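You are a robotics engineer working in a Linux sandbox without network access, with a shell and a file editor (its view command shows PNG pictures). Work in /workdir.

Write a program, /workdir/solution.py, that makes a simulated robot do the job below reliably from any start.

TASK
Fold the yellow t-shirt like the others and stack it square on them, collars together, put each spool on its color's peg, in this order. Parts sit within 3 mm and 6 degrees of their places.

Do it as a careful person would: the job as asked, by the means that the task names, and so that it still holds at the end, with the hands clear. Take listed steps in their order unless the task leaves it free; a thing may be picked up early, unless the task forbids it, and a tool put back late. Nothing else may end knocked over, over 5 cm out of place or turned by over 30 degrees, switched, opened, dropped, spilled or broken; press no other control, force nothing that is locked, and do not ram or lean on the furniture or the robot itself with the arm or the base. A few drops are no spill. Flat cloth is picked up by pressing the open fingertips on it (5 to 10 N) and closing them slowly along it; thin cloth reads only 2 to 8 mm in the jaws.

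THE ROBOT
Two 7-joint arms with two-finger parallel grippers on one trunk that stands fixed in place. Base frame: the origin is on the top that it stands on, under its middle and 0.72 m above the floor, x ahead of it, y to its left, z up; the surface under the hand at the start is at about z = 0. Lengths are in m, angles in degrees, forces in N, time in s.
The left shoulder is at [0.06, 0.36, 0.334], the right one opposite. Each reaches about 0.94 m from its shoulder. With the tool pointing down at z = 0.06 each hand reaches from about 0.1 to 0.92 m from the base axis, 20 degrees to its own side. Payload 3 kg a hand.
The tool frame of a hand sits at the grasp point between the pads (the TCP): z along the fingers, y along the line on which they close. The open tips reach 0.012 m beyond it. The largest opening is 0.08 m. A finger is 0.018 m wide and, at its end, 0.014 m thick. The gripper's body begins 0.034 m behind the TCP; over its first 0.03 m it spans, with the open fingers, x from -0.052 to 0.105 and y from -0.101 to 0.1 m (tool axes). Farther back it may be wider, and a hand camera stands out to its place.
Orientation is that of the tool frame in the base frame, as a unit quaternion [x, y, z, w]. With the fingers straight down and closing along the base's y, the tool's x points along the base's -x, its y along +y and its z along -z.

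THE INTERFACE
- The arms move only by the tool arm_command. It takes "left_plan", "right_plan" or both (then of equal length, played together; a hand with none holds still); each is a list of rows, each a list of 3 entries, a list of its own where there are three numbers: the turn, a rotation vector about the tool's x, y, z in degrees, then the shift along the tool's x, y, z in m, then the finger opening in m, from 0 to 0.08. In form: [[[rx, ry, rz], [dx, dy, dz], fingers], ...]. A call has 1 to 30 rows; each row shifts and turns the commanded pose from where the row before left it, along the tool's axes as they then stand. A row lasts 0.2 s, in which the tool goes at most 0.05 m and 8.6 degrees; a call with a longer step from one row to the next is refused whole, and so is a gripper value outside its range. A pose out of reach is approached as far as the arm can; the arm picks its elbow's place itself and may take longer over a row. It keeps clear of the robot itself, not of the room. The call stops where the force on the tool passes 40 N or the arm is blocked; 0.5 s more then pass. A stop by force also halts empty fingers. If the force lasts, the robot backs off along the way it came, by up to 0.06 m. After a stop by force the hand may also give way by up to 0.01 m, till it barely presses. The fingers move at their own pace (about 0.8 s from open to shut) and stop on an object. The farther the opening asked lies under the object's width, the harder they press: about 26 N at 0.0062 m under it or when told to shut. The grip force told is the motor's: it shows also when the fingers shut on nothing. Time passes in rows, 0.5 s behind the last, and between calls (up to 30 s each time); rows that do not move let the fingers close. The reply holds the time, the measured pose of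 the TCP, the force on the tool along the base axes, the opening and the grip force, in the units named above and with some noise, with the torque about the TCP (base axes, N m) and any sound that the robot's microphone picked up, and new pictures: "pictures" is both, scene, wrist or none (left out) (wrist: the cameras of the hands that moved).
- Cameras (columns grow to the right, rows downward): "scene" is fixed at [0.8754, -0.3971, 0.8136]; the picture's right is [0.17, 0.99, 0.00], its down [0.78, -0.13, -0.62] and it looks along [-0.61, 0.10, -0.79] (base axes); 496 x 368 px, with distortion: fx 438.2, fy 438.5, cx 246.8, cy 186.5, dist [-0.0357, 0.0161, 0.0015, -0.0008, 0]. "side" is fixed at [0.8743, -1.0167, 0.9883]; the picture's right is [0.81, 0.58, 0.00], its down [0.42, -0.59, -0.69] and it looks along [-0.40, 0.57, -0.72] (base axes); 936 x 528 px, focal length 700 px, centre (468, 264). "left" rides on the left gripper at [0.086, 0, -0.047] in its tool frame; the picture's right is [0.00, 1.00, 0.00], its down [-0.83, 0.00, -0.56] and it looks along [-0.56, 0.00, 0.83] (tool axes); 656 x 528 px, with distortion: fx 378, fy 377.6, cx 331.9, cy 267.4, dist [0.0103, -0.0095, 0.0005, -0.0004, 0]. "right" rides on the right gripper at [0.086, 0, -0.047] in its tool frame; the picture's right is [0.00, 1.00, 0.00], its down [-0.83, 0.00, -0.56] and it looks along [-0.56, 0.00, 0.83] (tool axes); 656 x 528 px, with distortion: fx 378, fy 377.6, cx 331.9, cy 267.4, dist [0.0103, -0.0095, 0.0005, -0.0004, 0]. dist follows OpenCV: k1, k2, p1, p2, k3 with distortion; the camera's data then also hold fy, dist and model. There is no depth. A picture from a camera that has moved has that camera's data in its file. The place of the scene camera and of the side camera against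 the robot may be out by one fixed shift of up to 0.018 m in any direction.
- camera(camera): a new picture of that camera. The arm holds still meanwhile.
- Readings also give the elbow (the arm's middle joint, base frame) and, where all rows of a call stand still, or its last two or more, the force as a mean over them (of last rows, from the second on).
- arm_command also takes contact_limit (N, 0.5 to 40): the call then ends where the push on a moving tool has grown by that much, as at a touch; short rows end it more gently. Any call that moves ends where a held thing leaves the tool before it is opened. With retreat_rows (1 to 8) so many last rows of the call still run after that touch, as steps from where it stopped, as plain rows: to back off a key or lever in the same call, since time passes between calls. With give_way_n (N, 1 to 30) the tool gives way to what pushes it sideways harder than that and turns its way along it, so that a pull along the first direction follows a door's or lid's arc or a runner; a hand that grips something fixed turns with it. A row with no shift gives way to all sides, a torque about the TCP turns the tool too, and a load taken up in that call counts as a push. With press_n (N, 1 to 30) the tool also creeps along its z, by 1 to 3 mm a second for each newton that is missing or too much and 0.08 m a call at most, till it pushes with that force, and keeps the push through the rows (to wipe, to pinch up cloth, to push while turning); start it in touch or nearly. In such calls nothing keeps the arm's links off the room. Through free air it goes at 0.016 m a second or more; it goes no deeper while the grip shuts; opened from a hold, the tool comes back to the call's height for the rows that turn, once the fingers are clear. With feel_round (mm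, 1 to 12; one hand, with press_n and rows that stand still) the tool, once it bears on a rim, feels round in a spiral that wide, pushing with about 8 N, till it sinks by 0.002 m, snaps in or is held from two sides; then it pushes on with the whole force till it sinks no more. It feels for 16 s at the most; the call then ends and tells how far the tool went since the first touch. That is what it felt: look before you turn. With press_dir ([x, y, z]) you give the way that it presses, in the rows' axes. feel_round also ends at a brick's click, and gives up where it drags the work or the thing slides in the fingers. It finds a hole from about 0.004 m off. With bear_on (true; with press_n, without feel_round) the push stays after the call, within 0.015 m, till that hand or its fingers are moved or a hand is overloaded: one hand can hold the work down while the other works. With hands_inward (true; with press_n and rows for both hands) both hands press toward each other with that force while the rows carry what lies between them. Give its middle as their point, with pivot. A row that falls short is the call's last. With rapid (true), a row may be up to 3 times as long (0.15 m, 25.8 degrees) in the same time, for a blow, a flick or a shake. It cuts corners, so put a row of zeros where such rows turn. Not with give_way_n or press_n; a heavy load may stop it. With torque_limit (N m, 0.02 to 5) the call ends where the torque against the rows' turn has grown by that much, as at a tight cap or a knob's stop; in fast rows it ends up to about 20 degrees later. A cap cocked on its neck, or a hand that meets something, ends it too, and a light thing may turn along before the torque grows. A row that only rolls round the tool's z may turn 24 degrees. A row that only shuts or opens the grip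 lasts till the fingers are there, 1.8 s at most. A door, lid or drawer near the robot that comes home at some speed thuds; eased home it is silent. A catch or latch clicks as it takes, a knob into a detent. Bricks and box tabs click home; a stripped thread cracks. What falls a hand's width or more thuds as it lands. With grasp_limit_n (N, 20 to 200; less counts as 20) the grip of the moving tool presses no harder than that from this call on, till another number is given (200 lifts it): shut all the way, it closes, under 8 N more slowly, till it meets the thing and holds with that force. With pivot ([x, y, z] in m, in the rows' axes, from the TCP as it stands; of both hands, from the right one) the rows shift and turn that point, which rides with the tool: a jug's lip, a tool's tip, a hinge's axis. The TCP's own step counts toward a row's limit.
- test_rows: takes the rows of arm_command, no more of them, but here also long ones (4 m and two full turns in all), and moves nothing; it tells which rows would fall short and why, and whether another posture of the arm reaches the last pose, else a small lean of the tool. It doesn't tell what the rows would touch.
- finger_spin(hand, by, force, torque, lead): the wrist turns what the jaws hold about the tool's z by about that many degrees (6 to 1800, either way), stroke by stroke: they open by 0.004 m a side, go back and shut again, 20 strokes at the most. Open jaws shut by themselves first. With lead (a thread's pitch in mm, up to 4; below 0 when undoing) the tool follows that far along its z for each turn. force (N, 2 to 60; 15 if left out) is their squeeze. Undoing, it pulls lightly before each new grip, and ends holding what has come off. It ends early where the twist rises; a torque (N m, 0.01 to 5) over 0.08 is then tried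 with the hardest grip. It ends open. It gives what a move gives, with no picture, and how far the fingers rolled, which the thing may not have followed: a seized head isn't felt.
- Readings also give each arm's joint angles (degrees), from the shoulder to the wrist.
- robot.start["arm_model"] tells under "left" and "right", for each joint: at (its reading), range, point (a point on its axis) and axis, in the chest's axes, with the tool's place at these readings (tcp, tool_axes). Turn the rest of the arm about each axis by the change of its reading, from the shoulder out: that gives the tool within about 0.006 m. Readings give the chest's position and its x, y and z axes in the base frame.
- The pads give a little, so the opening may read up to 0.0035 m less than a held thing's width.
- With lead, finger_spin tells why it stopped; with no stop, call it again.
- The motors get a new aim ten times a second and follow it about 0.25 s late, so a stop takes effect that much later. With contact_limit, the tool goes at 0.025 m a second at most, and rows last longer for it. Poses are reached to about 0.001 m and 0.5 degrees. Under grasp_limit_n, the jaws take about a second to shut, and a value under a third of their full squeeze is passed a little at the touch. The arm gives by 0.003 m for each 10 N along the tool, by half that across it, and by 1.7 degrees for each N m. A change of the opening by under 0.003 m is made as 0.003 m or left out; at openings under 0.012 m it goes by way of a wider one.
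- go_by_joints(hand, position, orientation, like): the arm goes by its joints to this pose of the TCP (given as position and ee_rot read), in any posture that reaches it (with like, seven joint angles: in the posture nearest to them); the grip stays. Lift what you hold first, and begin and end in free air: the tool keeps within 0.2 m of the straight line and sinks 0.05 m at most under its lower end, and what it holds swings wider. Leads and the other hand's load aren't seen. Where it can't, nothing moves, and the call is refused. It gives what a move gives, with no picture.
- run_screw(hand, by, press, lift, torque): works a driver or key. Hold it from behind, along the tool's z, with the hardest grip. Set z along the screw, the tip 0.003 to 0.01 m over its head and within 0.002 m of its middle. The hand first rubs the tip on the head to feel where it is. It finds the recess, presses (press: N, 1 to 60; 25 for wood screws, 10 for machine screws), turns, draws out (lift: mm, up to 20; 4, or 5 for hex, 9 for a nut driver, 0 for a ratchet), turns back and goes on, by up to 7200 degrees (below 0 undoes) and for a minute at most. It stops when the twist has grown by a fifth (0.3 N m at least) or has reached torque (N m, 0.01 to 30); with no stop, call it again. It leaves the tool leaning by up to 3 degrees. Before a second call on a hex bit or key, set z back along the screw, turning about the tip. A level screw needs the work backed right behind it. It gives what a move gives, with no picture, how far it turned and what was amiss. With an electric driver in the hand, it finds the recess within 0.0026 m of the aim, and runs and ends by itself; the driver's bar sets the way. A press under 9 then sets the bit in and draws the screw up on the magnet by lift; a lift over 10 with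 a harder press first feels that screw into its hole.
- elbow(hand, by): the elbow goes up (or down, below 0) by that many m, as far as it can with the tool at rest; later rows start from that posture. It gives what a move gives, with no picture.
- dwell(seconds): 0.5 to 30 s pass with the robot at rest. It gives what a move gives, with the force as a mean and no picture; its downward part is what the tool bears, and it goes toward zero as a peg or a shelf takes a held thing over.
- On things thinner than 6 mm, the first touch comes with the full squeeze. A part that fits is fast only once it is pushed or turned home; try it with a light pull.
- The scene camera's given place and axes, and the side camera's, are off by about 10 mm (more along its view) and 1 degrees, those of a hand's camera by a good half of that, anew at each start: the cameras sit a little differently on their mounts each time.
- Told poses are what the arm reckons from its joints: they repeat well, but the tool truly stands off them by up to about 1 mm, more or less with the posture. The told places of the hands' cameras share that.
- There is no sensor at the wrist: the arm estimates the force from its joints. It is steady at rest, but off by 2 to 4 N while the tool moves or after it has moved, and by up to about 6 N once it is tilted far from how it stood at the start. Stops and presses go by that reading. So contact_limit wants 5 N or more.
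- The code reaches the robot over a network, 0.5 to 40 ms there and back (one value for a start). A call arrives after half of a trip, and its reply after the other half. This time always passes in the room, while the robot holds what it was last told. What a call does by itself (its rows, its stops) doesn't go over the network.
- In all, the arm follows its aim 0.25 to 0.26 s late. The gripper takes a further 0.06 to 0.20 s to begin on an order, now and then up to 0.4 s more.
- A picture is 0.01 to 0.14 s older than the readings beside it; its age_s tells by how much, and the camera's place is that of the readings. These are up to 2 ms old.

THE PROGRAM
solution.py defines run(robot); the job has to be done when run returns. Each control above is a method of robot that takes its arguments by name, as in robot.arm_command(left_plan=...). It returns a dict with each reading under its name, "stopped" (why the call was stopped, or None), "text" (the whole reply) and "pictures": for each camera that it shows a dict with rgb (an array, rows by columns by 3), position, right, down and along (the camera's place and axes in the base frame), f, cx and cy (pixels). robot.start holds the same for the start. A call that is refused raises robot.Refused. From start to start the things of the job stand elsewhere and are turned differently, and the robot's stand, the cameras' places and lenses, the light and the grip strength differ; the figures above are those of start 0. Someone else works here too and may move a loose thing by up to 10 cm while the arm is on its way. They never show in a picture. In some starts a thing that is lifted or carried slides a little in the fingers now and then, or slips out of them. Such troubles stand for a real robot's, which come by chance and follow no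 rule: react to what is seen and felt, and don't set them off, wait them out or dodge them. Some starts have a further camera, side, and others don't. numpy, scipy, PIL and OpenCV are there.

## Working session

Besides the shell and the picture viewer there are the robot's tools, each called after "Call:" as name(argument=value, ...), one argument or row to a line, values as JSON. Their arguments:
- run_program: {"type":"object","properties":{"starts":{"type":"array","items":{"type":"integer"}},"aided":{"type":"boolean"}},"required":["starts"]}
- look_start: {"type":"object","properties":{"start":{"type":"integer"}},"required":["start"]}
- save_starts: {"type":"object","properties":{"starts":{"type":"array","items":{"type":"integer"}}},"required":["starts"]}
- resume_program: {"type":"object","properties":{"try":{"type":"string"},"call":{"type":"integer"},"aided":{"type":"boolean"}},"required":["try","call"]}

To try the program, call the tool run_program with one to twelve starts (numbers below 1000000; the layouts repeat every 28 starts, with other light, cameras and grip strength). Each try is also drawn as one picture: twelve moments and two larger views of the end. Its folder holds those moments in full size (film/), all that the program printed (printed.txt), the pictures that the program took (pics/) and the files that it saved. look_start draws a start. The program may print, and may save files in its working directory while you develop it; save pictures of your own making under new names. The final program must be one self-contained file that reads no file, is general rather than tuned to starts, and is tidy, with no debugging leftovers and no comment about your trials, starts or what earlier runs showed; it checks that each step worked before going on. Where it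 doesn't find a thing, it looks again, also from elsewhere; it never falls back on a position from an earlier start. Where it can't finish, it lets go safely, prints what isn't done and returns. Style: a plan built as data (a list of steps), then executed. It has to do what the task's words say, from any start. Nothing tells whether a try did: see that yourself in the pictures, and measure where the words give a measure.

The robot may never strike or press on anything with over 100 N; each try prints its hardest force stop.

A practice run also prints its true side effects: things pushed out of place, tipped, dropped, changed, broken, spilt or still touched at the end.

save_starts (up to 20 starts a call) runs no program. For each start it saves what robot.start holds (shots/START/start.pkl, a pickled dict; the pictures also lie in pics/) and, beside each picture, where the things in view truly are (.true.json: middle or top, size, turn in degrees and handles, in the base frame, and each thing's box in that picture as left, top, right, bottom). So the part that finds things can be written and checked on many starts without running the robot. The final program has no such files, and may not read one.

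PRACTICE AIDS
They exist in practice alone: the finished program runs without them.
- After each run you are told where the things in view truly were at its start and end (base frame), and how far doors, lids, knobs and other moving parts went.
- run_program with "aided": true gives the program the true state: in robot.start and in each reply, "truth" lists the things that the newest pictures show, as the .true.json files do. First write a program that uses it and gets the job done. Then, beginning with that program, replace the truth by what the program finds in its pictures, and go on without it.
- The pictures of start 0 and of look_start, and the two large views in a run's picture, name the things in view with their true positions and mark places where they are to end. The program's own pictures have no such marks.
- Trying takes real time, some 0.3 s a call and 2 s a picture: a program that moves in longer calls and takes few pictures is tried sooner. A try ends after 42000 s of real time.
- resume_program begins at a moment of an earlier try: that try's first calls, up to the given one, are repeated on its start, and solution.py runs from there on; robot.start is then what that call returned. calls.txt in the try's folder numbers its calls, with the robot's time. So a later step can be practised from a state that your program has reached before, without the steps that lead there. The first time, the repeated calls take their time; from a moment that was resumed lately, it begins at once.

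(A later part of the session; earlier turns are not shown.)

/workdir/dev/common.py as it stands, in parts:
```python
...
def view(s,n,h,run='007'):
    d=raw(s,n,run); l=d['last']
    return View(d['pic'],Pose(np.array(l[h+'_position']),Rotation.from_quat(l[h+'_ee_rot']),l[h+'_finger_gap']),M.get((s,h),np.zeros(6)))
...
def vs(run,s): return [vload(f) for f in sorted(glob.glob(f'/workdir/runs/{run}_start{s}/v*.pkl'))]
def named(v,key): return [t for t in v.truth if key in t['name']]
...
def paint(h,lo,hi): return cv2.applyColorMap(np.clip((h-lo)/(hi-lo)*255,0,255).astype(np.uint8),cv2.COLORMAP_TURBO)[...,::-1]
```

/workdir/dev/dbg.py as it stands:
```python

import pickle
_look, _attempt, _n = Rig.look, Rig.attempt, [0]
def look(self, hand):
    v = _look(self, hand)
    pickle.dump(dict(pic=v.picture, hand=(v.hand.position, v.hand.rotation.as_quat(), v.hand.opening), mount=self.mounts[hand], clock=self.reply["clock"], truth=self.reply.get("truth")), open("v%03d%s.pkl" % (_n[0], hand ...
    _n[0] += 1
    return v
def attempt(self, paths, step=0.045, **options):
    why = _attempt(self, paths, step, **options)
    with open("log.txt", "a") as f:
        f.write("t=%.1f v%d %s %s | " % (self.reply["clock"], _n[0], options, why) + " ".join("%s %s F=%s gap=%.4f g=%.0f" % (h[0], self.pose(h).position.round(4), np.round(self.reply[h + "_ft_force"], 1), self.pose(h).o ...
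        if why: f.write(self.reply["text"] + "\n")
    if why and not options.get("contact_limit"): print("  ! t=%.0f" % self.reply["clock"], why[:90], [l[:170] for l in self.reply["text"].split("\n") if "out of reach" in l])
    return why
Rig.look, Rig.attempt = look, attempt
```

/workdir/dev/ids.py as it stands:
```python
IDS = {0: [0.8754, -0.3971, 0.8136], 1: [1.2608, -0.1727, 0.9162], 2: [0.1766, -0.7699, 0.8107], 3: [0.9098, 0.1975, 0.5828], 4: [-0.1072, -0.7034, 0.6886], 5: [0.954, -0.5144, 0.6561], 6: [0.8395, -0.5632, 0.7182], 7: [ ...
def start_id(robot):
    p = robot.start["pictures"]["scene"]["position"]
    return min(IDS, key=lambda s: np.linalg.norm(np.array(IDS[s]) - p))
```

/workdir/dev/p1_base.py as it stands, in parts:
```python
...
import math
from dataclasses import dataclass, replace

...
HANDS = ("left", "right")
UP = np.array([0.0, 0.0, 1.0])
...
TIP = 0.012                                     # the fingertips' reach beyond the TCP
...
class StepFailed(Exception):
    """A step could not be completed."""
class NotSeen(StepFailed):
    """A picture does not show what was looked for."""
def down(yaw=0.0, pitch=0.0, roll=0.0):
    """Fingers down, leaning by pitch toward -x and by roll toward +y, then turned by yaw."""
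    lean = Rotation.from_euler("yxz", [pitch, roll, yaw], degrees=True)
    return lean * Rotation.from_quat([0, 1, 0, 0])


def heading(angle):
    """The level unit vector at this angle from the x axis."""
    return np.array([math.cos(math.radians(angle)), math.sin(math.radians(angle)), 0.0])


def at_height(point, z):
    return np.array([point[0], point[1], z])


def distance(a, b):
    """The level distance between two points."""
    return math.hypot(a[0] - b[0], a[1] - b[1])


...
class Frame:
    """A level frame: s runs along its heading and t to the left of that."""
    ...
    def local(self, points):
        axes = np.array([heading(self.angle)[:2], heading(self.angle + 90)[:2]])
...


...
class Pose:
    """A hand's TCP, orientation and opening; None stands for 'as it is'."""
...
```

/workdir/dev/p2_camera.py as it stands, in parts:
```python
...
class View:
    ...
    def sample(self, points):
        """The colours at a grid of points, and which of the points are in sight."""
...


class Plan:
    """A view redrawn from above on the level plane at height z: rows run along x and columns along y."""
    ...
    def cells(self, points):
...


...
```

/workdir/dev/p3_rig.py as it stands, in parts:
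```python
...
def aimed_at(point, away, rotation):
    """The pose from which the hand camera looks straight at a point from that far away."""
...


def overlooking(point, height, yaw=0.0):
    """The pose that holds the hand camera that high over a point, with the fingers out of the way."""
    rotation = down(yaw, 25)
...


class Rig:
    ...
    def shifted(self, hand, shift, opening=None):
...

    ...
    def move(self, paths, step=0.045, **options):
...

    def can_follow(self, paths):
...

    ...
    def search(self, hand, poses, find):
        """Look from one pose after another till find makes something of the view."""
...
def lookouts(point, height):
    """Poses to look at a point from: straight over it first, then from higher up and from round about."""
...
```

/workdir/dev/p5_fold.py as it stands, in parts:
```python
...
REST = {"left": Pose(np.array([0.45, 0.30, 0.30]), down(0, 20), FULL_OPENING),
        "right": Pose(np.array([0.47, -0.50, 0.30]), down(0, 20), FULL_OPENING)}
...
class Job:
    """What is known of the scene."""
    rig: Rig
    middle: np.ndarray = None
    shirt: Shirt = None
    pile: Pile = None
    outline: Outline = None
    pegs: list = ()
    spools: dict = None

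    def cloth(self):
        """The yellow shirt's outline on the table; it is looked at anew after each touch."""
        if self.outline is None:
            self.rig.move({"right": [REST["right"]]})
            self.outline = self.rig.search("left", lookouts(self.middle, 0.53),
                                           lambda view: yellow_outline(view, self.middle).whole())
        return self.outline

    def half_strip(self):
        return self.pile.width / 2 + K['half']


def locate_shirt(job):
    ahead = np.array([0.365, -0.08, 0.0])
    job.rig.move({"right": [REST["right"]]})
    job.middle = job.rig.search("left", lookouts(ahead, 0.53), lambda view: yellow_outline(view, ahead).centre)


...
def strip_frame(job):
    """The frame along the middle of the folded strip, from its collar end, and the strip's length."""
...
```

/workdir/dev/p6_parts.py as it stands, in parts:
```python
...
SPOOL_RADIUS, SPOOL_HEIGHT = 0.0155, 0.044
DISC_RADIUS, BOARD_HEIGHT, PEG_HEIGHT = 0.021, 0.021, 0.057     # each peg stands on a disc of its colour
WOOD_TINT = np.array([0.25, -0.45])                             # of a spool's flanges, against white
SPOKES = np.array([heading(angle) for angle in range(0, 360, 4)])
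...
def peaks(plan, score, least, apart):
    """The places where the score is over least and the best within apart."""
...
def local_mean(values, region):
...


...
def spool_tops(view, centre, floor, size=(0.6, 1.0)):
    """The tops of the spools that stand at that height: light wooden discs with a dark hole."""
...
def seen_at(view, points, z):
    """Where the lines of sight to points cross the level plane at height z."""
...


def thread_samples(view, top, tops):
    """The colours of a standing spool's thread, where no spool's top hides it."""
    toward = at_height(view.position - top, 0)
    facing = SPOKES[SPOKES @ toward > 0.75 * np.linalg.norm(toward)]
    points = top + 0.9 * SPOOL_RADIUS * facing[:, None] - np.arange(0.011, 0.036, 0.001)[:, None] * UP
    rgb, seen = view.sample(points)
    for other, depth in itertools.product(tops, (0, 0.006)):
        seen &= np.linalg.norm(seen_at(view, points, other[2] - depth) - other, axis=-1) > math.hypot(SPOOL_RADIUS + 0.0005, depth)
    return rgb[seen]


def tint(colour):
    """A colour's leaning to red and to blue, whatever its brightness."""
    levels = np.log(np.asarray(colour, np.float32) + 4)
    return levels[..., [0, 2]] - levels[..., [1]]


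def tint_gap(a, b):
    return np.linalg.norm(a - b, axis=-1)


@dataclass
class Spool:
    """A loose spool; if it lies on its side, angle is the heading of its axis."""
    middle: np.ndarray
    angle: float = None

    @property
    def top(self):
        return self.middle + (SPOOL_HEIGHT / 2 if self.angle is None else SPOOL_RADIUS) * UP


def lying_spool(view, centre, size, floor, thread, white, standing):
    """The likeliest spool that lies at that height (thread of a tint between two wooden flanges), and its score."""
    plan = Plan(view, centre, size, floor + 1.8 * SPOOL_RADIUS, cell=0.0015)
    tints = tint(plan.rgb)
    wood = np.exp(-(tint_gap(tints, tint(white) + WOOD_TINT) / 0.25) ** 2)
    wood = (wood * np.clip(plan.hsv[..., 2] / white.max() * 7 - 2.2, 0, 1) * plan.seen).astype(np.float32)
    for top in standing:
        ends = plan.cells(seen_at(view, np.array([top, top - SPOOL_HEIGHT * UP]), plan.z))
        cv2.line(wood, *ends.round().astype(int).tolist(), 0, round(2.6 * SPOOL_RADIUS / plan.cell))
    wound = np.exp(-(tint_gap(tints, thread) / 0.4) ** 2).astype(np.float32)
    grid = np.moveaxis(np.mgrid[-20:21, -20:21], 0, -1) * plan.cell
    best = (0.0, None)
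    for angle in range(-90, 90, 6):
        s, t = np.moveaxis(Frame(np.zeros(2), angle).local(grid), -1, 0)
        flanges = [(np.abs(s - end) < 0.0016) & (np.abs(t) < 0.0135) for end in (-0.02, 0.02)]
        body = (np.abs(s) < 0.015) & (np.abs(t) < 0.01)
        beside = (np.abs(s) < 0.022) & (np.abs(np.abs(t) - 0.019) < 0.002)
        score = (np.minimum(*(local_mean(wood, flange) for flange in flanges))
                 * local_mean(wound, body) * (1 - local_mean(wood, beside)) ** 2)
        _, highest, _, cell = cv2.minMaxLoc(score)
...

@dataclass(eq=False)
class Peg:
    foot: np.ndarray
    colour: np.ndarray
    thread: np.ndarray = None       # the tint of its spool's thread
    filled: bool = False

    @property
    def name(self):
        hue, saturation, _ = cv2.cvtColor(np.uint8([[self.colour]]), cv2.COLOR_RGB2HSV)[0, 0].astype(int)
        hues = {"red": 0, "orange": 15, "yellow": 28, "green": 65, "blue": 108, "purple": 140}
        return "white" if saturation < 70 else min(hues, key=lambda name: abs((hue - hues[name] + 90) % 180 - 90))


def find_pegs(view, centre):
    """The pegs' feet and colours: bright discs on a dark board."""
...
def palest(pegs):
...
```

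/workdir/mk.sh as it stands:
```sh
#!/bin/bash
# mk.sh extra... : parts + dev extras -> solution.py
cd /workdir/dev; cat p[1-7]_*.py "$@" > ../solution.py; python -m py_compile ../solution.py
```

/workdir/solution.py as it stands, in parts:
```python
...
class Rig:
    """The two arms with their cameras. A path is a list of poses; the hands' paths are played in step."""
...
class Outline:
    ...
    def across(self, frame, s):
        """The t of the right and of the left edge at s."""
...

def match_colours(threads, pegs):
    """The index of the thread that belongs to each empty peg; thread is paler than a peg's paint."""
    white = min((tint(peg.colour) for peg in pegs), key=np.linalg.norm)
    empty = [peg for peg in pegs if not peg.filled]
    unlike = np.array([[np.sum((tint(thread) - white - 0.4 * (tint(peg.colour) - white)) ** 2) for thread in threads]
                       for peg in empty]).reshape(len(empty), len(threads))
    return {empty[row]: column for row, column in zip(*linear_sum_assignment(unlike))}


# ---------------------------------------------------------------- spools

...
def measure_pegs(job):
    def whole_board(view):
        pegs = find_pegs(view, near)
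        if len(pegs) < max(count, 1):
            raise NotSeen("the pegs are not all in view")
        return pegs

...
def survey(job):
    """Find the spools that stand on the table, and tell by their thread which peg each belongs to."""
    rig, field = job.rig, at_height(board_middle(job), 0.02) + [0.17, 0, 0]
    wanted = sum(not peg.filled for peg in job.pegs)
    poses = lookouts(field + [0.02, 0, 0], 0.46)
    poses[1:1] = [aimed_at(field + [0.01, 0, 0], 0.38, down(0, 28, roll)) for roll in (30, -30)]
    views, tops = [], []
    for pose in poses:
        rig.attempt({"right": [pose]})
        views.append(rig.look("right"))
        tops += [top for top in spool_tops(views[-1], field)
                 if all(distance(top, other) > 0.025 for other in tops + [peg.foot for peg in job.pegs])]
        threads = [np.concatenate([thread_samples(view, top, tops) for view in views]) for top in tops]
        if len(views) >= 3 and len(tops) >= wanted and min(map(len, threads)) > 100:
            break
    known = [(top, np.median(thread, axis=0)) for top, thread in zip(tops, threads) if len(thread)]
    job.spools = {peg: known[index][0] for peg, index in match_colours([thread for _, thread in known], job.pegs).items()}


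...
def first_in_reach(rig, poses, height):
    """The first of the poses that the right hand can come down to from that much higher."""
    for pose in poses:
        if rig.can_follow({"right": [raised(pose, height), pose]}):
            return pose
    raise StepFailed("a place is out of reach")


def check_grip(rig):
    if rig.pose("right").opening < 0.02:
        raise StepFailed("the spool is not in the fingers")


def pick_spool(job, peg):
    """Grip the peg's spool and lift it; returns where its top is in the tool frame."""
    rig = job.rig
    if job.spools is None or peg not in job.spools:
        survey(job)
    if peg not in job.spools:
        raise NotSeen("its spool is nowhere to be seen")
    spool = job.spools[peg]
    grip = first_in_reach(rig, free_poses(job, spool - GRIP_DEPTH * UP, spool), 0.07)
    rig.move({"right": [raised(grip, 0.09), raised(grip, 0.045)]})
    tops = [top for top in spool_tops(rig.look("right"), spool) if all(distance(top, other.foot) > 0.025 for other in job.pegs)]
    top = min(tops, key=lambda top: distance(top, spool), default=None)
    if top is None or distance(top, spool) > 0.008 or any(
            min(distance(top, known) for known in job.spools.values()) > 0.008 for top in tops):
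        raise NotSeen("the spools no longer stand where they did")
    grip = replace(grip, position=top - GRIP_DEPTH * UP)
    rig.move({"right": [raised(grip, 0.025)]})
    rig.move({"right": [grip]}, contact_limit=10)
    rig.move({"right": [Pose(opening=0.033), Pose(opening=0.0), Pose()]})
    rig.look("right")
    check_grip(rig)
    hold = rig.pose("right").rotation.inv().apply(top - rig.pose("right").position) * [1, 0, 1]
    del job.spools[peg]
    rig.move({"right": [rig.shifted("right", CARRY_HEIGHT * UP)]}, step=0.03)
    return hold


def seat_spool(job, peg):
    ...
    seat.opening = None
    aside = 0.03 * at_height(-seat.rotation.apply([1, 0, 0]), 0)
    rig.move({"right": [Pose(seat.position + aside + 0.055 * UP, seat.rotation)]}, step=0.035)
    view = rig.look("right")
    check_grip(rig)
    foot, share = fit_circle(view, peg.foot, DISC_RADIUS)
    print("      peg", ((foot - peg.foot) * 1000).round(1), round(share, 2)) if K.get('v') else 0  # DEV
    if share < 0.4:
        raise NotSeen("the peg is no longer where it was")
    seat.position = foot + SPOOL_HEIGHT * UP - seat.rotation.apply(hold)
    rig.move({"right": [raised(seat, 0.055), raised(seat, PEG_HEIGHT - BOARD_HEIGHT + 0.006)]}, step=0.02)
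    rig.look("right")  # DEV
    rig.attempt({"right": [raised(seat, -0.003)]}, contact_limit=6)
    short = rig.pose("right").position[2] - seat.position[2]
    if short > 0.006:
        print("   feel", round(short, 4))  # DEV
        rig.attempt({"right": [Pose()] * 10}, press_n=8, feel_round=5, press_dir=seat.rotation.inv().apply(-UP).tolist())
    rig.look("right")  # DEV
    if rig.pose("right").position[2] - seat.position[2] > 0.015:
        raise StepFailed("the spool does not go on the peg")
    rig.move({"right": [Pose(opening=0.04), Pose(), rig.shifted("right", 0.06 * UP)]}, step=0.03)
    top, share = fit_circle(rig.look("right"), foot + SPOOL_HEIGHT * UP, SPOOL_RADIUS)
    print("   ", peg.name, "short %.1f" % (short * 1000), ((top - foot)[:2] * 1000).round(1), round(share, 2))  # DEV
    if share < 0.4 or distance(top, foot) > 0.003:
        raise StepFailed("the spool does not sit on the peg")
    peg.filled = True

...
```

```bash
cd /workdir/dev && python - <<'E'
from common import *
V=vs('015',5); pegs=find_pegs(V[6],np.array([.28,-.48,0])); white=palest(pegs)
p=[p for p in pegs if p.name=='blue'][0]; th=tint(white)+0.4*(tint(p.colour)-tint(white)); print(th,white)
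rows=[]
for v in (V[37],V[38],V[42]):
    plan=Plan(v,np.array([.43,-.58]),(.1,.1),.028,0.0004); t=tint(plan.rgb)
    wood=np.exp(-(tint_gap(t,tint(white)+WOOD_TINT)/0.25)**2)*np.clip(plan.hsv[...,2]/white.max()*7-2.2,0,1); w=np.exp(-(tint_gap(t,th)/0.4)**2)
    print(t[125,125],t[125,40],v.position.round(2))
    rows.append(np.hstack([plan.rgb,paint(wood,0,1),paint(w,0,1)]))
v=V[37];st=[np.array(t['centre'])+[0,0,.022] for t in named(v,'darning') if t['tilt']<10]
for p in pegs:
    sc,s=lying_spool(v,np.array([.35,-.25,0]),(0.6,1.0),0,tint(white)+0.4*(tint(p.colour)-tint(white)),white,st); print(p.name,round(sc,2),s.middle.round(3),s.angle)
cv2.imwrite('../pics/a.png',np.vstack(rows)[...,::-1])
E
```

```text
[-0.23732615  0.1560856 ] [255.  254.  241.5]
[-0.597837    0.50077534] [ 0.06618214 -0.08796883] [ 0.47 -0.44  0.46]
[-0.5804744   0.48480177] [ 0.09737396 -0.08288765] [ 0.42 -0.63  0.34]
[-0.5877867   0.50474644] [ 0.08047199 -0.10598183] [ 0.51 -0.54  0.54]
red 0.15 [ 0.336 -0.692  0.016] -90
green 0.1 [ 0.436 -0.592  0.016] 18
white 0.22 [ 0.436 -0.592  0.016] 18
blue 0.26 [ 0.432 -0.584  0.016] 18
orange 0.17 [ 0.336 -0.692  0.016] -90
purple 0.07 [ 0.434 -0.588  0.016] 18
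```

View /workdir/pics/a.png

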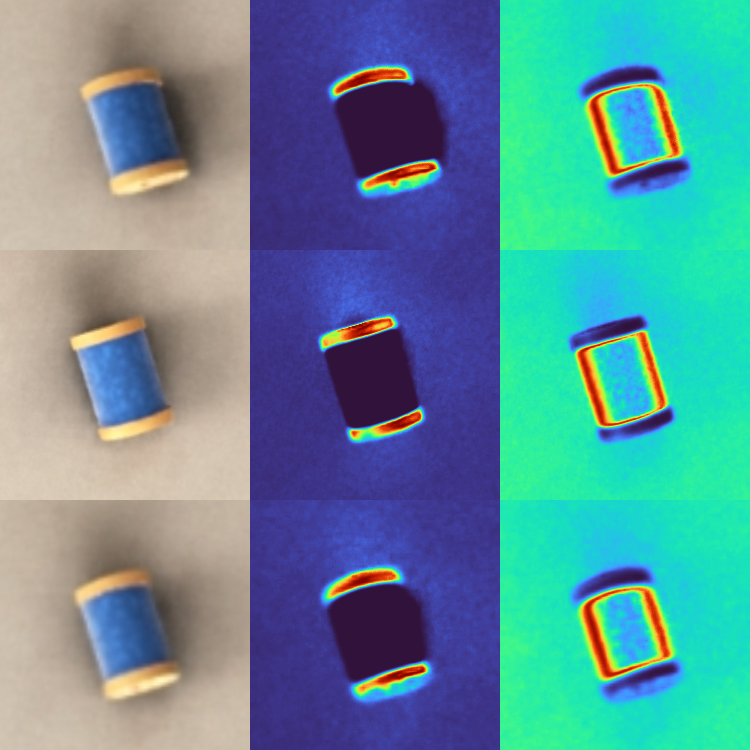

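```bash
cd /workdir/dev && python - <<'E'
s=open('p6_parts.py').read()
a=s.index('def thread_samples'); b=s.index('@dataclass(eq=False)\nclass Peg')
s=s[:a]+'''def tint(colour):
    """A colour's leaning to red and to blue, whatever its brightness."""
    levels = np.log(np.asarray(colour, np.float32) + 4)
    return levels[..., [0, 2]] - levels[..., [1]]


@dataclass(eq=False)
class Spool:
    """A spool whose middle is that high over what it rests on; if it lies, angle is the heading of its axis."""
    middle: np.ndarray
    angle: float = None

    @property
    def top(self):
        return self.middle + (SPOOL_HEIGHT / 2 if self.angle is None else SPOOL_RADIUS) * UP

    def thread(self, view, spools):
        """The colours of its thread, where no spool's top hides it."""
        if self.angle is None:
            toward = at_height(view.position - self.middle, 0)
            facing = SPOKES[SPOKES @ toward > 0.75 * np.linalg.norm(toward)]
            points = self.middle + 0.9 * SPOOL_RADIUS * facing[:, None] + np.linspace(-0.013, 0.011, 25)[:, None] * UP
        else:
            s, t = np.mgrid[-10:11, -5:6][..., None] * 0.001
            points = Frame(self.middle, self.angle).point(s, t, self.top[2] - 0.003)
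        rgb, seen = view.sample(points)
        for top, depth in itertools.product([spool.top for spool in spools if spool.angle is None], (0, 0.006)):
            seen &= np.linalg.norm((seen_at(view, points, top[2] - depth) - top)[..., :2], axis=-1) > SPOOL_RADIUS + 0.0005
        return rgb[seen]


def lying_spools(view, centre, floor, size, white, standing):
    """The spools that lie on their side at that height: two wooden flanges with no wood between or beside them."""
    plan = Plan(view, centre, size, floor + 1.4 * SPOOL_RADIUS, cell=0.0015)
    wood = np.clip((0.36 - np.linalg.norm(tint(plan.rgb) - tint(white) - WOOD_TINT, axis=2)) / 0.15, 0, 1)
    wood = (wood * np.clip(plan.hsv[..., 2] / white.max() * 7 - 2.2, 0, 1) * plan.seen).astype(np.float32)
    for top in standing:
        ends = plan.cells(seen_at(view, np.array([top, top - SPOOL_HEIGHT * UP]), plan.z))
        cv2.line(wood, *ends.round().astype(int).tolist(), 0, round(2.4 * SPOOL_RADIUS / plan.cell))
    grid, angles, scores = np.moveaxis(np.mgrid[-20:21, -20:21], 0, -1) * plan.cell, range(-90, 90, 6), []
    for angle in angles:
        s, t = np.moveaxis(Frame(np.zeros(2), angle).local(grid), -1, 0)
        flanges = [(np.abs(s - end) < 0.0018) & (np.abs(t) < 0.0145) for end in (-0.02, 0.02)]
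        bare = (np.abs(s) < 0.014) & (np.abs(t) < 0.02) | (np.abs(s) < 0.022) & (np.abs(np.abs(t) - 0.02) < 0.002)
        scores.append(np.minimum(*(local_mean(wood, flange) for flange in flanges)) - 1.5 * local_mean(wood, bare))
    best = np.argmax(scores, axis=0)
    return [Spool(at_height(point, floor + SPOOL_RADIUS), angles[best[tuple(plan.cells(point).round().astype(int)[::-1])]])
            for point in peaks(plan, np.max(scores, axis=0), 0.35, 0.028)]


'''+s[b:]
s=s.replace('''    thread: np.ndarray = None       # the tint of its spool's thread
''','')
s=s.replace('''    """A spool whose middle is that high over what it rests on; if it lies, angle is the heading of its axis."""''','''    """A loose spool; if it lies on its side, angle is the heading of its axis."""''')
s+='''

def match_colours(threads, pegs):
    """The index of the thread that belongs to each empty peg; thread is paler than paint, the more so seen aslant."""
    white, empty = tint(palest(pegs)), [peg for peg in pegs if not peg.filled]
    strengths = np.linspace(0.3, 1.0, 15)[:, None]
    unlike = np.array([[np.linalg.norm(tint(thread) - white - strengths * (tint(peg.colour) - white), axis=1).min()
                        for thread in threads] for peg in empty]).reshape(len(empty), len(threads))
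    return {empty[row]: column for row, column in zip(*linear_sum_assignment(unlike ** 2)) if unlike[row, column] < 0.45}
'''
open('p6_parts.py','w').write(s)
E
cat > p7_spools.py <<'E'


# ---------------------------------------------------------------- spools

SPOOL_PITCH = 30.0          # leaning the fingers back lets the right hand reach the pegs close to its shoulder
SPOOL_OPENING = 0.044
GRIP_DEPTH = 0.007          # the TCP's depth under a standing spool's top
CARRY_HEIGHT = 0.113        # of the TCP: a carried spool's foot then clears the spools on the pegs
STANDING_TURN = 70.0        # a spool that is turned up this far from lying settles on its foot
HAND_UNDERSIDE = np.array(  # points on the lower faces of the hand and its camera, in the tool frame
    [(x, y, -0.034) for x in (-0.024, 0.024) for y in np.linspace(-0.1, 0.1, 15)]
    + [(-0.052, y, -0.055) for y in np.linspace(-0.04, 0.04, 5)]
    + [(x, y, -0.034) for x in np.linspace(0.045, 0.105, 5) for y in (-0.022, 0, 0.022)])


def board_middle(job):
    return np.mean([peg.foot for peg in job.pegs], axis=0)


def floor_at(job, point):
    """The height of what lies under a point: the board or the table."""
    return BOARD_HEIGHT if min(distance(point, peg.foot) for peg in job.pegs) < 0.043 else 0.0


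def free_spot(job):
    """A clear place on the table for a spool: where the shirt lay."""
    return job.middle + [0.05, 0, -job.middle[2]]


def measure_pegs(job):
    def whole_board(view):
        pegs = find_pegs(view, near)
        if len(pegs) < max(count, 1):
            raise NotSeen("the pegs are not all in view")
        return pegs

    rig, near, count = job.rig, job.middle + [-0.05, -0.38, 0], 0
    rig.move({"left": [REST["left"]]})
    pegs = rig.search("right", lookouts(near, 0.4), whole_board)
    near, count = np.mean([peg.foot for peg in pegs], axis=0), len(pegs)
    job.pegs = sorted(rig.search("right", lookouts(near, 0.27), whole_board), key=lambda peg: peg.foot[0])


def follow_board(job, view):
    """The board is loose: move the pegs to where the view shows it now. Returns the pegs that it shows."""
    shown = {peg: found.foot for found in find_pegs(view, board_middle(job)) for peg in job.pegs
             if not peg.filled and found.name == peg.name and np.linalg.norm(tint(found.colour) - tint(peg.colour)) < 0.4}
    if shown:
        was, now = np.array([peg.foot for peg in shown]), np.array(list(shown.values()))
        a, b = ((points - points.mean(axis=0)) @ [1, 1j, 0] for points in (was, now))
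        turn = Rotation.from_rotvec(np.angle(np.vdot(a, b)) * UP)
        for peg in job.pegs:
            peg.foot = shown.get(peg, now.mean(axis=0) + turn.apply(peg.foot - was.mean(axis=0)))
    return shown


def standing_tops(job, view, centre, size=(0.6, 1.0)):
    """The tops of all upright spools in a view: on the table, on the board and on the pegs."""
    return [top for floor in (0.0, BOARD_HEIGHT) for top in spool_tops(view, centre, floor, size) if floor_at(job, top) == floor]


def loose_spools(job, view, centre, size=(0.6, 1.0), lying=False):
    """The spools in a view that stand off the pegs, or those that lie."""
    tops = standing_tops(job, view, centre, size)
    if not lying:
        return [Spool(top - SPOOL_HEIGHT / 2 * UP) for top in tops if all(distance(top, peg.foot) > 0.012 for peg in job.pegs)]
    tops += [peg.foot + SPOOL_HEIGHT * UP for peg in job.pegs if peg.filled]
    return [spool for floor in (0.0, BOARD_HEIGHT) for spool in lying_spools(view, centre, floor, size, palest(job.pegs), tops)
            if floor_at(job, spool.middle) == floor]


def confirmed(sightings):
    """The spools that were sighted more than once in the same place."""
    spools = []
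    for first, second in itertools.combinations(sightings, 2):
        if (distance(first.middle, second.middle) < (0.005 if first.angle is None else 0.012)
                and all(distance(first.middle, spool.middle) > 0.025 for spool in spools)):
            spools.append(first)
    return spools


def review_board(job):
    """Find the board again, and see which pegs bear a spool."""
    def find(view):
        shown = follow_board(job, view)
        tops = spool_tops(view, board_middle(job), BOARD_HEIGHT)
        if not shown and not tops:
            raise NotSeen("the board is not in view")
        for peg in job.pegs:
            peg.filled |= peg not in shown and any(distance(top, peg.foot) < 0.008 for top in tops)

    job.rig.search("right", lookouts(board_middle(job) + [0.02, 0, 0], 0.33), find)


def survey(job):
    """Find the loose spools, and tell by their thread which peg each belongs to."""
    review_board(job)
    rig, field = job.rig, at_height(board_middle(job), 0.02) + [0.17, 0, 0]
    wanted, centre = sum(not peg.filled for peg in job.pegs), field + [-0.08, 0.15, 0]
    poses = [overlooking(field + [0.02, 0, 0], 0.46)]
    poses += [aimed_at(field + [0.01, 0, 0], 0.38, down(0, 28, roll)) for roll in (30, -30)]
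    poses += [overlooking(field + [x, y, 0], z) for x, y, z in
              ((-0.1, -0.08, 0.36), (-0.14, 0.08, 0.36), (0, 0.3, 0.46), (-0.06, 0.42, 0.46))]
    views, upright, lying = [], [], []
    job.spools = {}
    for pose in poses:
        if len(job.spools) == wanted:
            break
        rig.attempt({"right": [pose]})
        views.append(rig.look("right"))
        upright += loose_spools(job, views[-1], centre)
        if len(views) >= 3:
            spools = confirmed(upright)
            if len(spools) < wanted:
                lying += [loose_spools(job, view, centre, lying=True) for view in views[len(lying):]]
                spools += confirmed(sum(lying, []))
            threads = {spool: np.concatenate([spool.thread(view, spools) for view in views]) for spool in spools}
            spools = [spool for spool in spools if len(threads[spool]) > 100]
            matches = match_colours([np.median(threads[spool], axis=0) for spool in spools], job.pegs)
            job.spools = {peg: spools[index] for peg, index in matches.items()}
    print("    survey", len(views), [(p.name[:2], s.middle.round(3).tolist(), s.angle) for p, s in job.spools.items() if s.angle is not None or s.middle[2] > 0.03], wanted - len(job.spools))  # DEV


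def clearance(job, pose, spared=None):
    """How near the hand at that pose comes to the table, the board, a peg or a spool."""
    fingers = [(x, side * (pose.opening / 2 + y), z) for x in (-0.009, 0.009) for side in (-1, 1)
               for y, z in ((0, TIP), (0.015, TIP), (0.022, -0.006))]
    points = pose.position + pose.rotation.apply(np.vstack([fingers, HAND_UNDERSIDE]))
    posts = [(peg.foot, 0.032) for peg in job.pegs]
    posts += [(peg.foot + SPOOL_HEIGHT * UP, SPOOL_RADIUS) if peg.filled else (at_height(peg.foot, PEG_HEIGHT), 0.004)
              for peg in job.pegs]
    posts += [(spool.top, SPOOL_RADIUS if spool.angle is None else 0.026) for spool in job.spools.values() if spool is not spared]
    return min(points[:, 2].min(), *(np.maximum(np.linalg.norm((points - top)[:, :2], axis=1) - radius, points[:, 2] - top[2]).min()
                                     for top, radius in posts))


def raised(pose, height):
    return replace(pose, position=pose.position + height * UP)


def best_pose(job, poses, enough, spared=None):
    """The first of the poses that has enough room round the hand, else the roomiest, and that the hand can come down to."""
    for pose in sorted(poses, key=lambda pose: -min(clearance(job, pose, spared), enough))[:40]:
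        if job.rig.can_follow({"right": [raised(pose, 0.06), pose]}):
            return pose
    raise StepFailed("a place is out of reach")


def upright_grips(position):
    """The poses that hold a standing spool at a position, the least turned first."""
    return [Pose(position, down(yaw, SPOOL_PITCH), SPOOL_OPENING) for yaw in sorted(range(-100, 61, 10), key=lambda yaw: abs(yaw + 21))]


def check_grip(rig):
    if rig.pose("right").opening < 0.02:
        raise StepFailed("the spool is not in the fingers")


def grasp(rig, grip):
    rig.move({"right": [raised(grip, 0.025)]})
    rig.move({"right": [grip]}, contact_limit=10)
    rig.move({"right": [Pose(opening=grip.opening - 0.01), Pose(opening=0.0), Pose()]})
    check_grip(rig)


def set_down(rig, pose):
    """Carry what the right hand holds to a pose, lower it till it touches and let go."""
    rig.move({"right": [Pose(at_height(rig.pose("right").position, CARRY_HEIGHT + 0.02))]}, step=0.03)
    rig.move({"right": [Pose(at_height(pose.position, CARRY_HEIGHT + 0.02)), Pose(rotation=pose.rotation),
                        Pose(pose.position + 0.02 * UP)]}, step=0.03)
    check_grip(rig)
    rig.attempt({"right": [Pose(pose.position - 0.004 * UP)]}, contact_limit=6)
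    back = -0.03 * pose.rotation.apply([0, 0, 1])
    rig.move({"right": [Pose(opening=rig.pose("right").opening + 0.014), Pose(), Pose(), Pose(), rig.shifted("right", back),
                        rig.shifted("right", back + 0.1 * UP), Pose(rotation=down(0, SPOOL_PITCH))]}, step=0.03)


def lying_grips(spool):
    """The poses that take a lying spool across (near the end on the camera's side) or by its ends, and their pitch."""
    grips = []
    for pitch, roll, turn in itertools.product((-4, 15, 30), (0, 12, -12, 22, -22), (0, 180)):
        place = spool.middle - 0.009 * heading(spool.angle + turn) + 0.004 * UP
        grips.append((Pose(place, down(spool.angle + turn, pitch, roll), SPOOL_OPENING), pitch))
    for pitch, turn in itertools.product((0, 20, 40), (90, -90)):
        grips.append((Pose(spool.middle + 0.004 * UP, down(spool.angle + turn, pitch), 0.056), pitch))
    return grips


def move_lying_spool(job, peg):
    """Take a lying spool to the free spot, and stand it up there if the grip allows."""
    def nearest(view):
        near = loose_spools(job, view, rough.middle, (0.1, 0.1), lying=True)
        if not near:
            raise NotSeen("the lying spool is no longer where it was")
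        return min(near, key=lambda spool: distance(spool.middle, rough.middle))

    rig, rough = job.rig, job.spools.pop(peg)
    spool = rig.search("right", lookouts(rough.middle, 0.25), nearest)
    grips = lying_grips(spool)
    grip = best_pose(job, [pose for pose, _ in grips], 0.002)
    pitch = next(pitch for pose, pitch in grips if pose is grip)
    print("    lying", spool.middle.round(3), spool.angle, "pitch", pitch, "open", grip.opening, "room %.3f" % clearance(job, grip))  # DEV
    if clearance(job, grip) < -0.004:
        raise StepFailed("there is no room for the hand round the lying spool")
    rig.move({"right": [Pose(at_height(grip.position, 0.16), grip.rotation, grip.opening)]})
    grasp(rig, grip)
    stands = pitch < 0
    place = free_spot(job) + (0.034 if stands else SPOOL_RADIUS + 0.004) * UP
    pose = best_pose(job, [Pose(place, down(yaw, pitch + STANDING_TURN * stands), SPOOL_OPENING) for yaw in (-70, -90, -50, -110)], 0.002)
    set_down(rig, pose)
    job.spools[peg] = (Spool(at_height(place, SPOOL_HEIGHT / 2)) if stands else
                       Spool(at_height(place, SPOOL_RADIUS), angle=0.0))


def pick_spool(job, peg):
    """Grip the peg's standing spool and lift it; returns where its top is in the tool frame."""
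    rig, spool = job.rig, job.spools[peg]
    grip = best_pose(job, upright_grips(spool.top - GRIP_DEPTH * UP), 0.008, spool)
    rig.move({"right": [Pose(at_height(grip.position, 0.13), grip.rotation, grip.opening), raised(grip, 0.045)]})
    seen = loose_spools(job, rig.look("right"), spool.middle, (0.2, 0.2))
    target = min(seen, key=lambda other: distance(other.middle, spool.middle), default=None)
    if target is None or distance(target.middle, spool.middle) > 0.018 or any(
            min(distance(other.middle, known.middle) for known in job.spools.values()) > 0.018 for other in seen):
        raise NotSeen("the spools no longer stand where they did")
    spool.middle = target.middle
    grasp(rig, replace(grip, position=spool.top - GRIP_DEPTH * UP))
    del job.spools[peg]
    hand = rig.pose("right")
    rig.move({"right": [Pose(at_height(hand.position, CARRY_HEIGHT))]}, step=0.03)
    return hand.rotation.inv().apply(spool.top - hand.position) * [1, 0, 1]


def seat_spool(job, peg, hold):
    """Bring the held spool over its peg from the board's front, lower it home and let go."""
    rig = job.rig
    seat = replace(best_pose(job, upright_grips(peg.foot + (SPOOL_HEIGHT - GRIP_DEPTH) * UP), 0.008), opening=None)
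    front = np.array([max(other.foot[0] for other in job.pegs) + 0.07, peg.foot[1], CARRY_HEIGHT])
    aside = at_height(peg.foot - 0.03 * seat.rotation.apply([1, 0, 0]), CARRY_HEIGHT)
    carry(rig, peg, [Pose(front, seat.rotation), Pose(aside)])  # DEV
    if peg not in follow_board(job, rig.look("right")) or distance(peg.foot, seat.position) > 0.02:
        raise NotSeen("the peg is no longer where it was")
    check_grip(rig)
    seat.position = peg.foot + SPOOL_HEIGHT * UP - seat.rotation.apply(hold)
    rig.move({"right": [raised(seat, 0.055), raised(seat, 0.046)]}, step=0.02)
    rig.attempt({"right": [raised(seat, -0.002)]}, contact_limit=6)
    for width in (2, 5):
        if rig.pose("right").position[2] > seat.position[2] + 0.02:
            print("    feel", width, round(rig.pose("right").position[2] - seat.position[2], 4))  # DEV
            rig.attempt({"right": [Pose()] * 10}, press_n=8, feel_round=width, press_dir=seat.rotation.inv().apply(-UP).tolist())
    if rig.pose("right").position[2] > seat.position[2] + 0.02:
        raise StepFailed("the spool does not go on the peg")
    rig.move({"right": [Pose(opening=0.04), Pose(), rig.shifted("right", 0.06 * UP)]}, step=0.03)
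    if not any(distance(top, peg.foot) < 0.012 for top in spool_tops(rig.look("right"), peg.foot, BOARD_HEIGHT, (0.06, 0.06))):
        raise StepFailed("the spool does not sit on the peg")
    peg.filled = True


def put_on_peg(job, peg):
    if peg not in job.spools:
        survey(job)
    if peg.filled:
        return
    if peg not in job.spools:
        raise NotSeen("the spool is nowhere to be seen")
    for _ in range(2):
        if job.spools[peg].angle is not None:
            move_lying_spool(job, peg)
    if job.spools[peg].angle is not None:
        raise StepFailed("the spool could not be stood up")
    seat_spool(job, peg, pick_spool(job, peg))


def put_spool_away(job):
    """After a failure: set a spool that is still held down on the table, and forget where the spools were."""
    rig = job.rig
    if rig.asked["right"] < 0.02 < rig.pose("right").opening:
        set_down(rig, Pose(free_spot(job) + (SPOOL_HEIGHT - GRIP_DEPTH) * UP, down(-20, SPOOL_PITCH)))
    rig.attempt({"right": [Pose(at_height(rig.pose("right").position, 0.18))]})
    job.spools = {}
E
sed -i 's/    spools: dict = None/    spools: dict = field(default_factory=dict)/' p5_fold.py; sed -i 's/from dataclasses import dataclass, replace/from dataclasses import dataclass, field, replace/' p1_base.py
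sed -i 's/rig, field = job.rig/rig, area = job.rig/; s/field + \[/area + [/g' p7_spools.py
cat > t_m.py <<'E'
from common import *
np.set_printoptions(precision=3,suppress=True,linewidth=200)
class FakeRig:
    def __init__(s,V): s.V=list(V)
    def attempt(s,*a,**k): pass
    def look(s,h): return s.V.pop(0) if len(s.V)>1 else s.V[0]
review_board=lambda job: None
for s,i in [(s,7) for s in (0,1,2,3,5,7,9,11,13,18,22,25)]+[(5,37),(25,53)]:
    V=vs('015',s); job=Job(FakeRig(V[i:i+7])); job.pegs=find_pegs(V[6],np.array([.28,-.48,0]))
    sp={t['name'].split()[0]:np.array(t['centre']) for t in named(V[i],'darning')}
    for p in job.pegs: p.filled=p.name in sp and distance(sp[p.name],p.foot)<.012
    t0=time.time(); survey(job); print(s,round(time.time()-t0,1),[(p.name[:2],round(distance(x.middle,sp[p.name])*1000)) for p,x in job.spools.items()])
E
python t_m.py
```

```text
Traceback (most recent call last):
  File "/workdir/dev/t_m.py", line 12, in <module>
    t0=time.time(); survey(job); print(s,round(time.time()-t0,1),[(p.name[:2],round(distance(x.middle,sp[p.name])*1000)) for p,x in job.spools.items()])
                    ~~~~~~^^^^^
  File "<string>", line 97, in survey
  File "<string>", line 92, in review_board
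AttributeError: 'FakeRig' object has no attribute 'search'
```

```bash
cd /workdir/dev && sed -i 's/^review_board=lambda job: None/import common; common.review_board=lambda job: None/' t_m.py && python t_m.py
```

```text
    survey 3 [] 0
0 1.3 [('re', 1), ('gr', 0), ('wh', 1), ('pu', 1), ('bl', 0), ('or', 1)]
    survey 3 [] 0
1 1.5 [('re', 1), ('gr', 1), ('wh', 1), ('or', 2), ('pu', 2), ('bl', 1)]
    survey 3 [] 0
2 1.2 [('wh', 2), ('re', 2), ('gr', 1), ('pu', 0), ('bl', 0), ('or', 1)]
    survey 3 [] 0
3 0.9 [('re', 1), ('gr', 2), ('wh', 1), ('bl', 1), ('or', 1), ('pu', 1)]
    survey 3 [] 0
5 1.6 [('re', 1), ('gr', 1), ('wh', 2), ('bl', 2), ('or', 1), ('pu', 2)]
    survey 3 [] 0
7 1.4 [('wh', 1), ('re', 0), ('gr', 1), ('bl', 1), ('or', 0), ('pu', 0)]
    survey 3 [] 0
9 1.0 [('re', 1), ('gr', 1), ('wh', 1), ('bl', 1), ('or', 0), ('pu', 1)]
    survey 3 [] 0
11 1.3 [('re', 2), ('gr', 2), ('wh', 2), ('bl', 1), ('or', 2), ('pu', 3)]
    survey 3 [] 0
13 1.4 [('re', 3), ('gr', 2), ('wh', 2), ('bl', 1), ('or', 4), ('pu', 3)]
    survey 3 [] 0
18 1.0 [('gr', 1), ('wh', 1), ('re', 1), ('bl', 1), ('or', 1), ('pu', 1)]
    survey 3 [] 0
22 1.1 [('re', 2), ('gr', 0), ('wh', 1), ('bl', 1), ('or', 2), ('pu', 1)]
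    survey 3 [] 0
25 1.0 [('re', 1), ('gr', 1), ('wh', 1), ('bl', 1), ('or', 1), ('pu', 1)]
    survey 3 [('bl', [0.429, -0.578, 0.016], 18)] 0
5 8.6 [('bl', 2), ('or', 1)]
    survey 7 [] 1
25 16.5 [('bl', 1)]
```

```bash
cd /workdir/dev && cat > p8_run.py <<'E'


# ---------------------------------------------------------------- the plan

@dataclass
class Step:
    """One step of the plan. Its action checks its own result; after a failure, recover makes ready for another attempt."""
    name: str
    action: Callable
    recover: Callable
    attempts: int = 2
    arguments: tuple = ()


LOOKING = [
    Step("find the yellow shirt", locate_shirt, raise_hands),
    Step("calibrate the right camera", learn_mount, raise_hands, arguments=("right",)),
    Step("find the pegs", measure_pegs, raise_hands),
    Step("calibrate the left camera", learn_mount, raise_hands, arguments=("left",)),
    Step("measure the pile", measure_pile, raise_hands),
    Step("measure the shirt", measure_shirt, raise_hands),
]
FOLDING = [
    Step("fold the shirt's left side in", fold_side_in, lay_cloth_down, attempts=3),
    Step("fold the shirt's right side in", turn_over, lay_cloth_down),
    Step("lay the shirt folded on the pile", stack, lay_cloth_down),
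    Step("have the shirt square on the pile", check_stack, raise_hands, attempts=1),
]
LEAVING = [Step("take the hands away", rest_hands, raise_hands)]


def spool_steps(job):
    return [Step(f"put the {peg.name} spool on its peg", put_on_peg, put_spool_away, attempts=5, arguments=(peg,))
            for peg in job.pegs]


def perform(job, step):
    """Try a step till it works; returns whether it did."""
    troubles = (StepFailed, job.rig.robot.Refused)
    for attempt in range(1, step.attempts + 1):
        try:
            step.action(job, *step.arguments)
            return True
        except troubles as trouble:
            print(f"{step.name}, attempt {attempt}: {trouble}"[:130], "t=%.0f" % job.rig.reply["clock"])  # DEV
        try:
            step.recover(job)
        except troubles as trouble:
            print(f"{step.name}, recovery: {trouble}")
    return False


def execute(job, steps):
    """Perform steps that build on each other; returns those that are left undone."""
    return list(itertools.dropwhile(lambda step: perform(job, step), steps))


def run(robot):
    job = Job(Rig(robot))
    undone = execute(job, LOOKING + FOLDING)
    undone += [step for step in spool_steps(job) + LEAVING if not perform(job, step)]
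    for step in undone:
        print("Not done:", step.name)
    if not job.pegs:
        print("Not done: put the spools on their pegs")
E
python - <<'E'
s=open('p1_base.py').read()
s=s.replace('from dataclasses import dataclass, field, replace\n','from dataclasses import dataclass, field, replace\nfrom typing import Callable\n'); open('p1_base.py','w').write(s)
s=open('p5_fold.py').read()
s=s.replace('''def locate_shirt(job):''','''def raise_hands(job):
    rig = job.rig
    rig.attempt({hand: [Pose(at_height(rig.pose(hand).position, max(rig.pose(hand).position[2], 0.18)))] for hand in HANDS})


def rest_hands(job):
    for hand in HANDS:
        job.rig.move({hand: [REST[hand]]})


def lay_cloth_down(job):
    """After a failure: lower what the hands still hold, let it go and take them up."""
    rig, job.outline = job.rig, None
    holding = [hand for hand in HANDS if rig.asked[hand] < 0.012]
    if any(rig.pose(hand).opening > 0.001 for hand in holding):
        rig.attempt({hand: [Pose(at_height(rig.pose(hand).position, min(rig.pose(hand).position[2], 0.08)))] for hand in holding},
                    contact_limit=10)
    rig.attempt({hand: [Pose(opening=max(rig.asked[hand], 0.04)), Pose(), Pose()] for hand in HANDS})
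    raise_hands(job)


def locate_shirt(job):''')
open('p5_fold.py','w').write(s)
s=open('p7_spools.py').read()
s=s.replace('''    rig, area = job.rig, at_height''','''    rig, area = job.rig, at_height''').replace('''    job.rig.search("right", lookouts(board_middle(job) + [0.02, 0, 0], 0.33), find)''','''    job.rig.move({"left": [REST["left"]]})
    job.rig.search("right", lookouts(board_middle(job) + [0.02, 0, 0], 0.33), find)''')
open('p7_spools.py','w').write(s)
E
sed -i 's/p\[1-7\]/p[1-8]/' ../mk.sh
cat > e10.py <<'E'
K = dict(half=0.0, inset=0.045, lean0=30, lean1=30, peel=0.10, drag=0.0, backs=(20, 35, 50, 0), deep=0.012, roll=0)
A, B, C = {}, dict(deep=0.02), dict(deep=0.016, roll=-3)
VAR = {0: A, 4: A, 9: A, 13: A, 2: B, 5: B, 11: B, 18: B, 1: C, 3: C, 8: C, 25: C}
_s, _c, DROPS = [0], [0], {}
def shot(rig):
    _s[0] += 1
    cv2.imwrite("side%d.png" % _s[0], rig.robot.camera(camera="scene")["pictures"]["scene"]["rgb"][..., ::-1])
def carry(rig, peg, path):
    _c[0] += 1
    if _c[0] not in DROPS:
        return rig.move({"right": path}, step=0.025)
    rows = rig.rows({"right": path}, 0.025, 8.0)["right"]
    left = np.cumsum([np.linalg.norm(r[1]) for r in rows][::-1])[::-1]
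    for r, l in zip(rows, left):
        if l <= DROPS[_c[0]]: r[2] = 0.045
    rig.reply = rig.robot.arm_command(right_plan=(rows + [[[0, 0, 0], [0, 0, 0], 0.045]])[:30]); rig.asked["right"] = 0.045
    raise StepFailed("test drop %s" % DROPS[_c[0]])
def _strip(job):
    o = job.cloth(); f, L = strip_frame(job)
    print("   strip", round(f.angle, 1), *[np.round(o.across(f, s), 3) for s in (0.05, 0.112, 0.41)])
def _second(job):
    rig = job.rig
    rig.attempt({"left": [rig.shifted("left", np.array([0.0, 0.09 if rig.pose("left").position[1] < 0.1 else -0.09, -0.02]))]}); rig.look("left")
FOLDING.insert(2, Step("strip", _strip, raise_hands)); FOLDING.append(Step("second", _second, raise_hands))
_run = run
def run(robot):
    s = start_id(robot); K.update(VAR[s]); i = list(VAR).index(s); D = (0.0, 0.03, 0.06, 0.09, 0.12, 0.16)
    DROPS.update({2: D[i % 6], 6: D[(i // 2 + 3) % 6]})
    _run(robot)
E
cd .. && ./mk.sh dbg.py ids.py e10.py && python -m pyflakes solution.py 2>/dev/null | head; grep -n "def \|^class " solution.py | wc -l
sed -n 1,200p dev/dry2.py | head -30
```

```text
144

_tip = tip_at
def tip_at(point, rotation, opening=None): return _tip(at_height(point, max(point[2], 0.03)), rotation, opening)
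def check_hold(rig, hands): pass
def shot(rig): pass
def pinch(job, holds, slide):
    job.rig.move({hand: [replace(hold, position=hold.position + 0.07 * UP), hold] for hand, hold in holds.items()})
    print("   off", [np.round(job.rig.pose(h).position - holds[h].position, 3) for h in holds])
    job.rig.move({hand: [job.rig.shifted(hand, slide, 0.0)] for hand in holds})
class Fake:
    def __init__(s, frame, pts):
        pts = np.array(pts + pts[:1]); k = np.linspace(0, len(pts) - 1, 6000)
        st = np.column_stack([np.interp(k, np.arange(len(pts)), pts[:, i]) for i in (0, 1)])
        s.edge = frame.point(st[:, :1], st[:, 1:])
    bounds, across = Outline.bounds, Outline.across
def run(robot):
    K.update(VAR[start_id(robot)])
    job = Job(Rig(robot)); rig = job.rig
    T = {t["name"]: t for t in robot.start["truth"]}
    b, y = T["folded blue t-shirt"], T["yellow t-shirt"]
    job.pile = Pile(Frame(np.array(b["centre"]), b["yaw"] - 90), 0.217, 0.179, 0.045)
    f = Frame(np.array([0.14, y["centre"][1], 0]), 0)
    job.shirt = Shirt(f, 0.448, 0.165, 0.112, 0.258); job.middle = f.point(0.224, 0)
    rig.move({"right": [REST["right"]]}); rig.move({"left": lookouts(job.middle, 0.53)[:1]})
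    job.outline = Fake(f, [(0, 0.13), (0.448, 0.13), (0.448, -0.05), (0, -0.05)])
    try: stack(job)
    except StepFailed as e: print(e)
```

```bash
cd /workdir/dev && cat > e11.py <<'E'
def run(robot):
    DROPS.update({1: {0: 0.0, 5: 0.05, 13: 0.09, 22: 0.12}[start_id(robot)]})
    job = Job(Rig(robot)); execute(job, LOOKING[:3])
    print([perform(job, s) for s in spool_steps(job)[1:2]])
E
cd .. && ./mk.sh dbg.py ids.py e10.py e11.py
```

```text
(no output)
```

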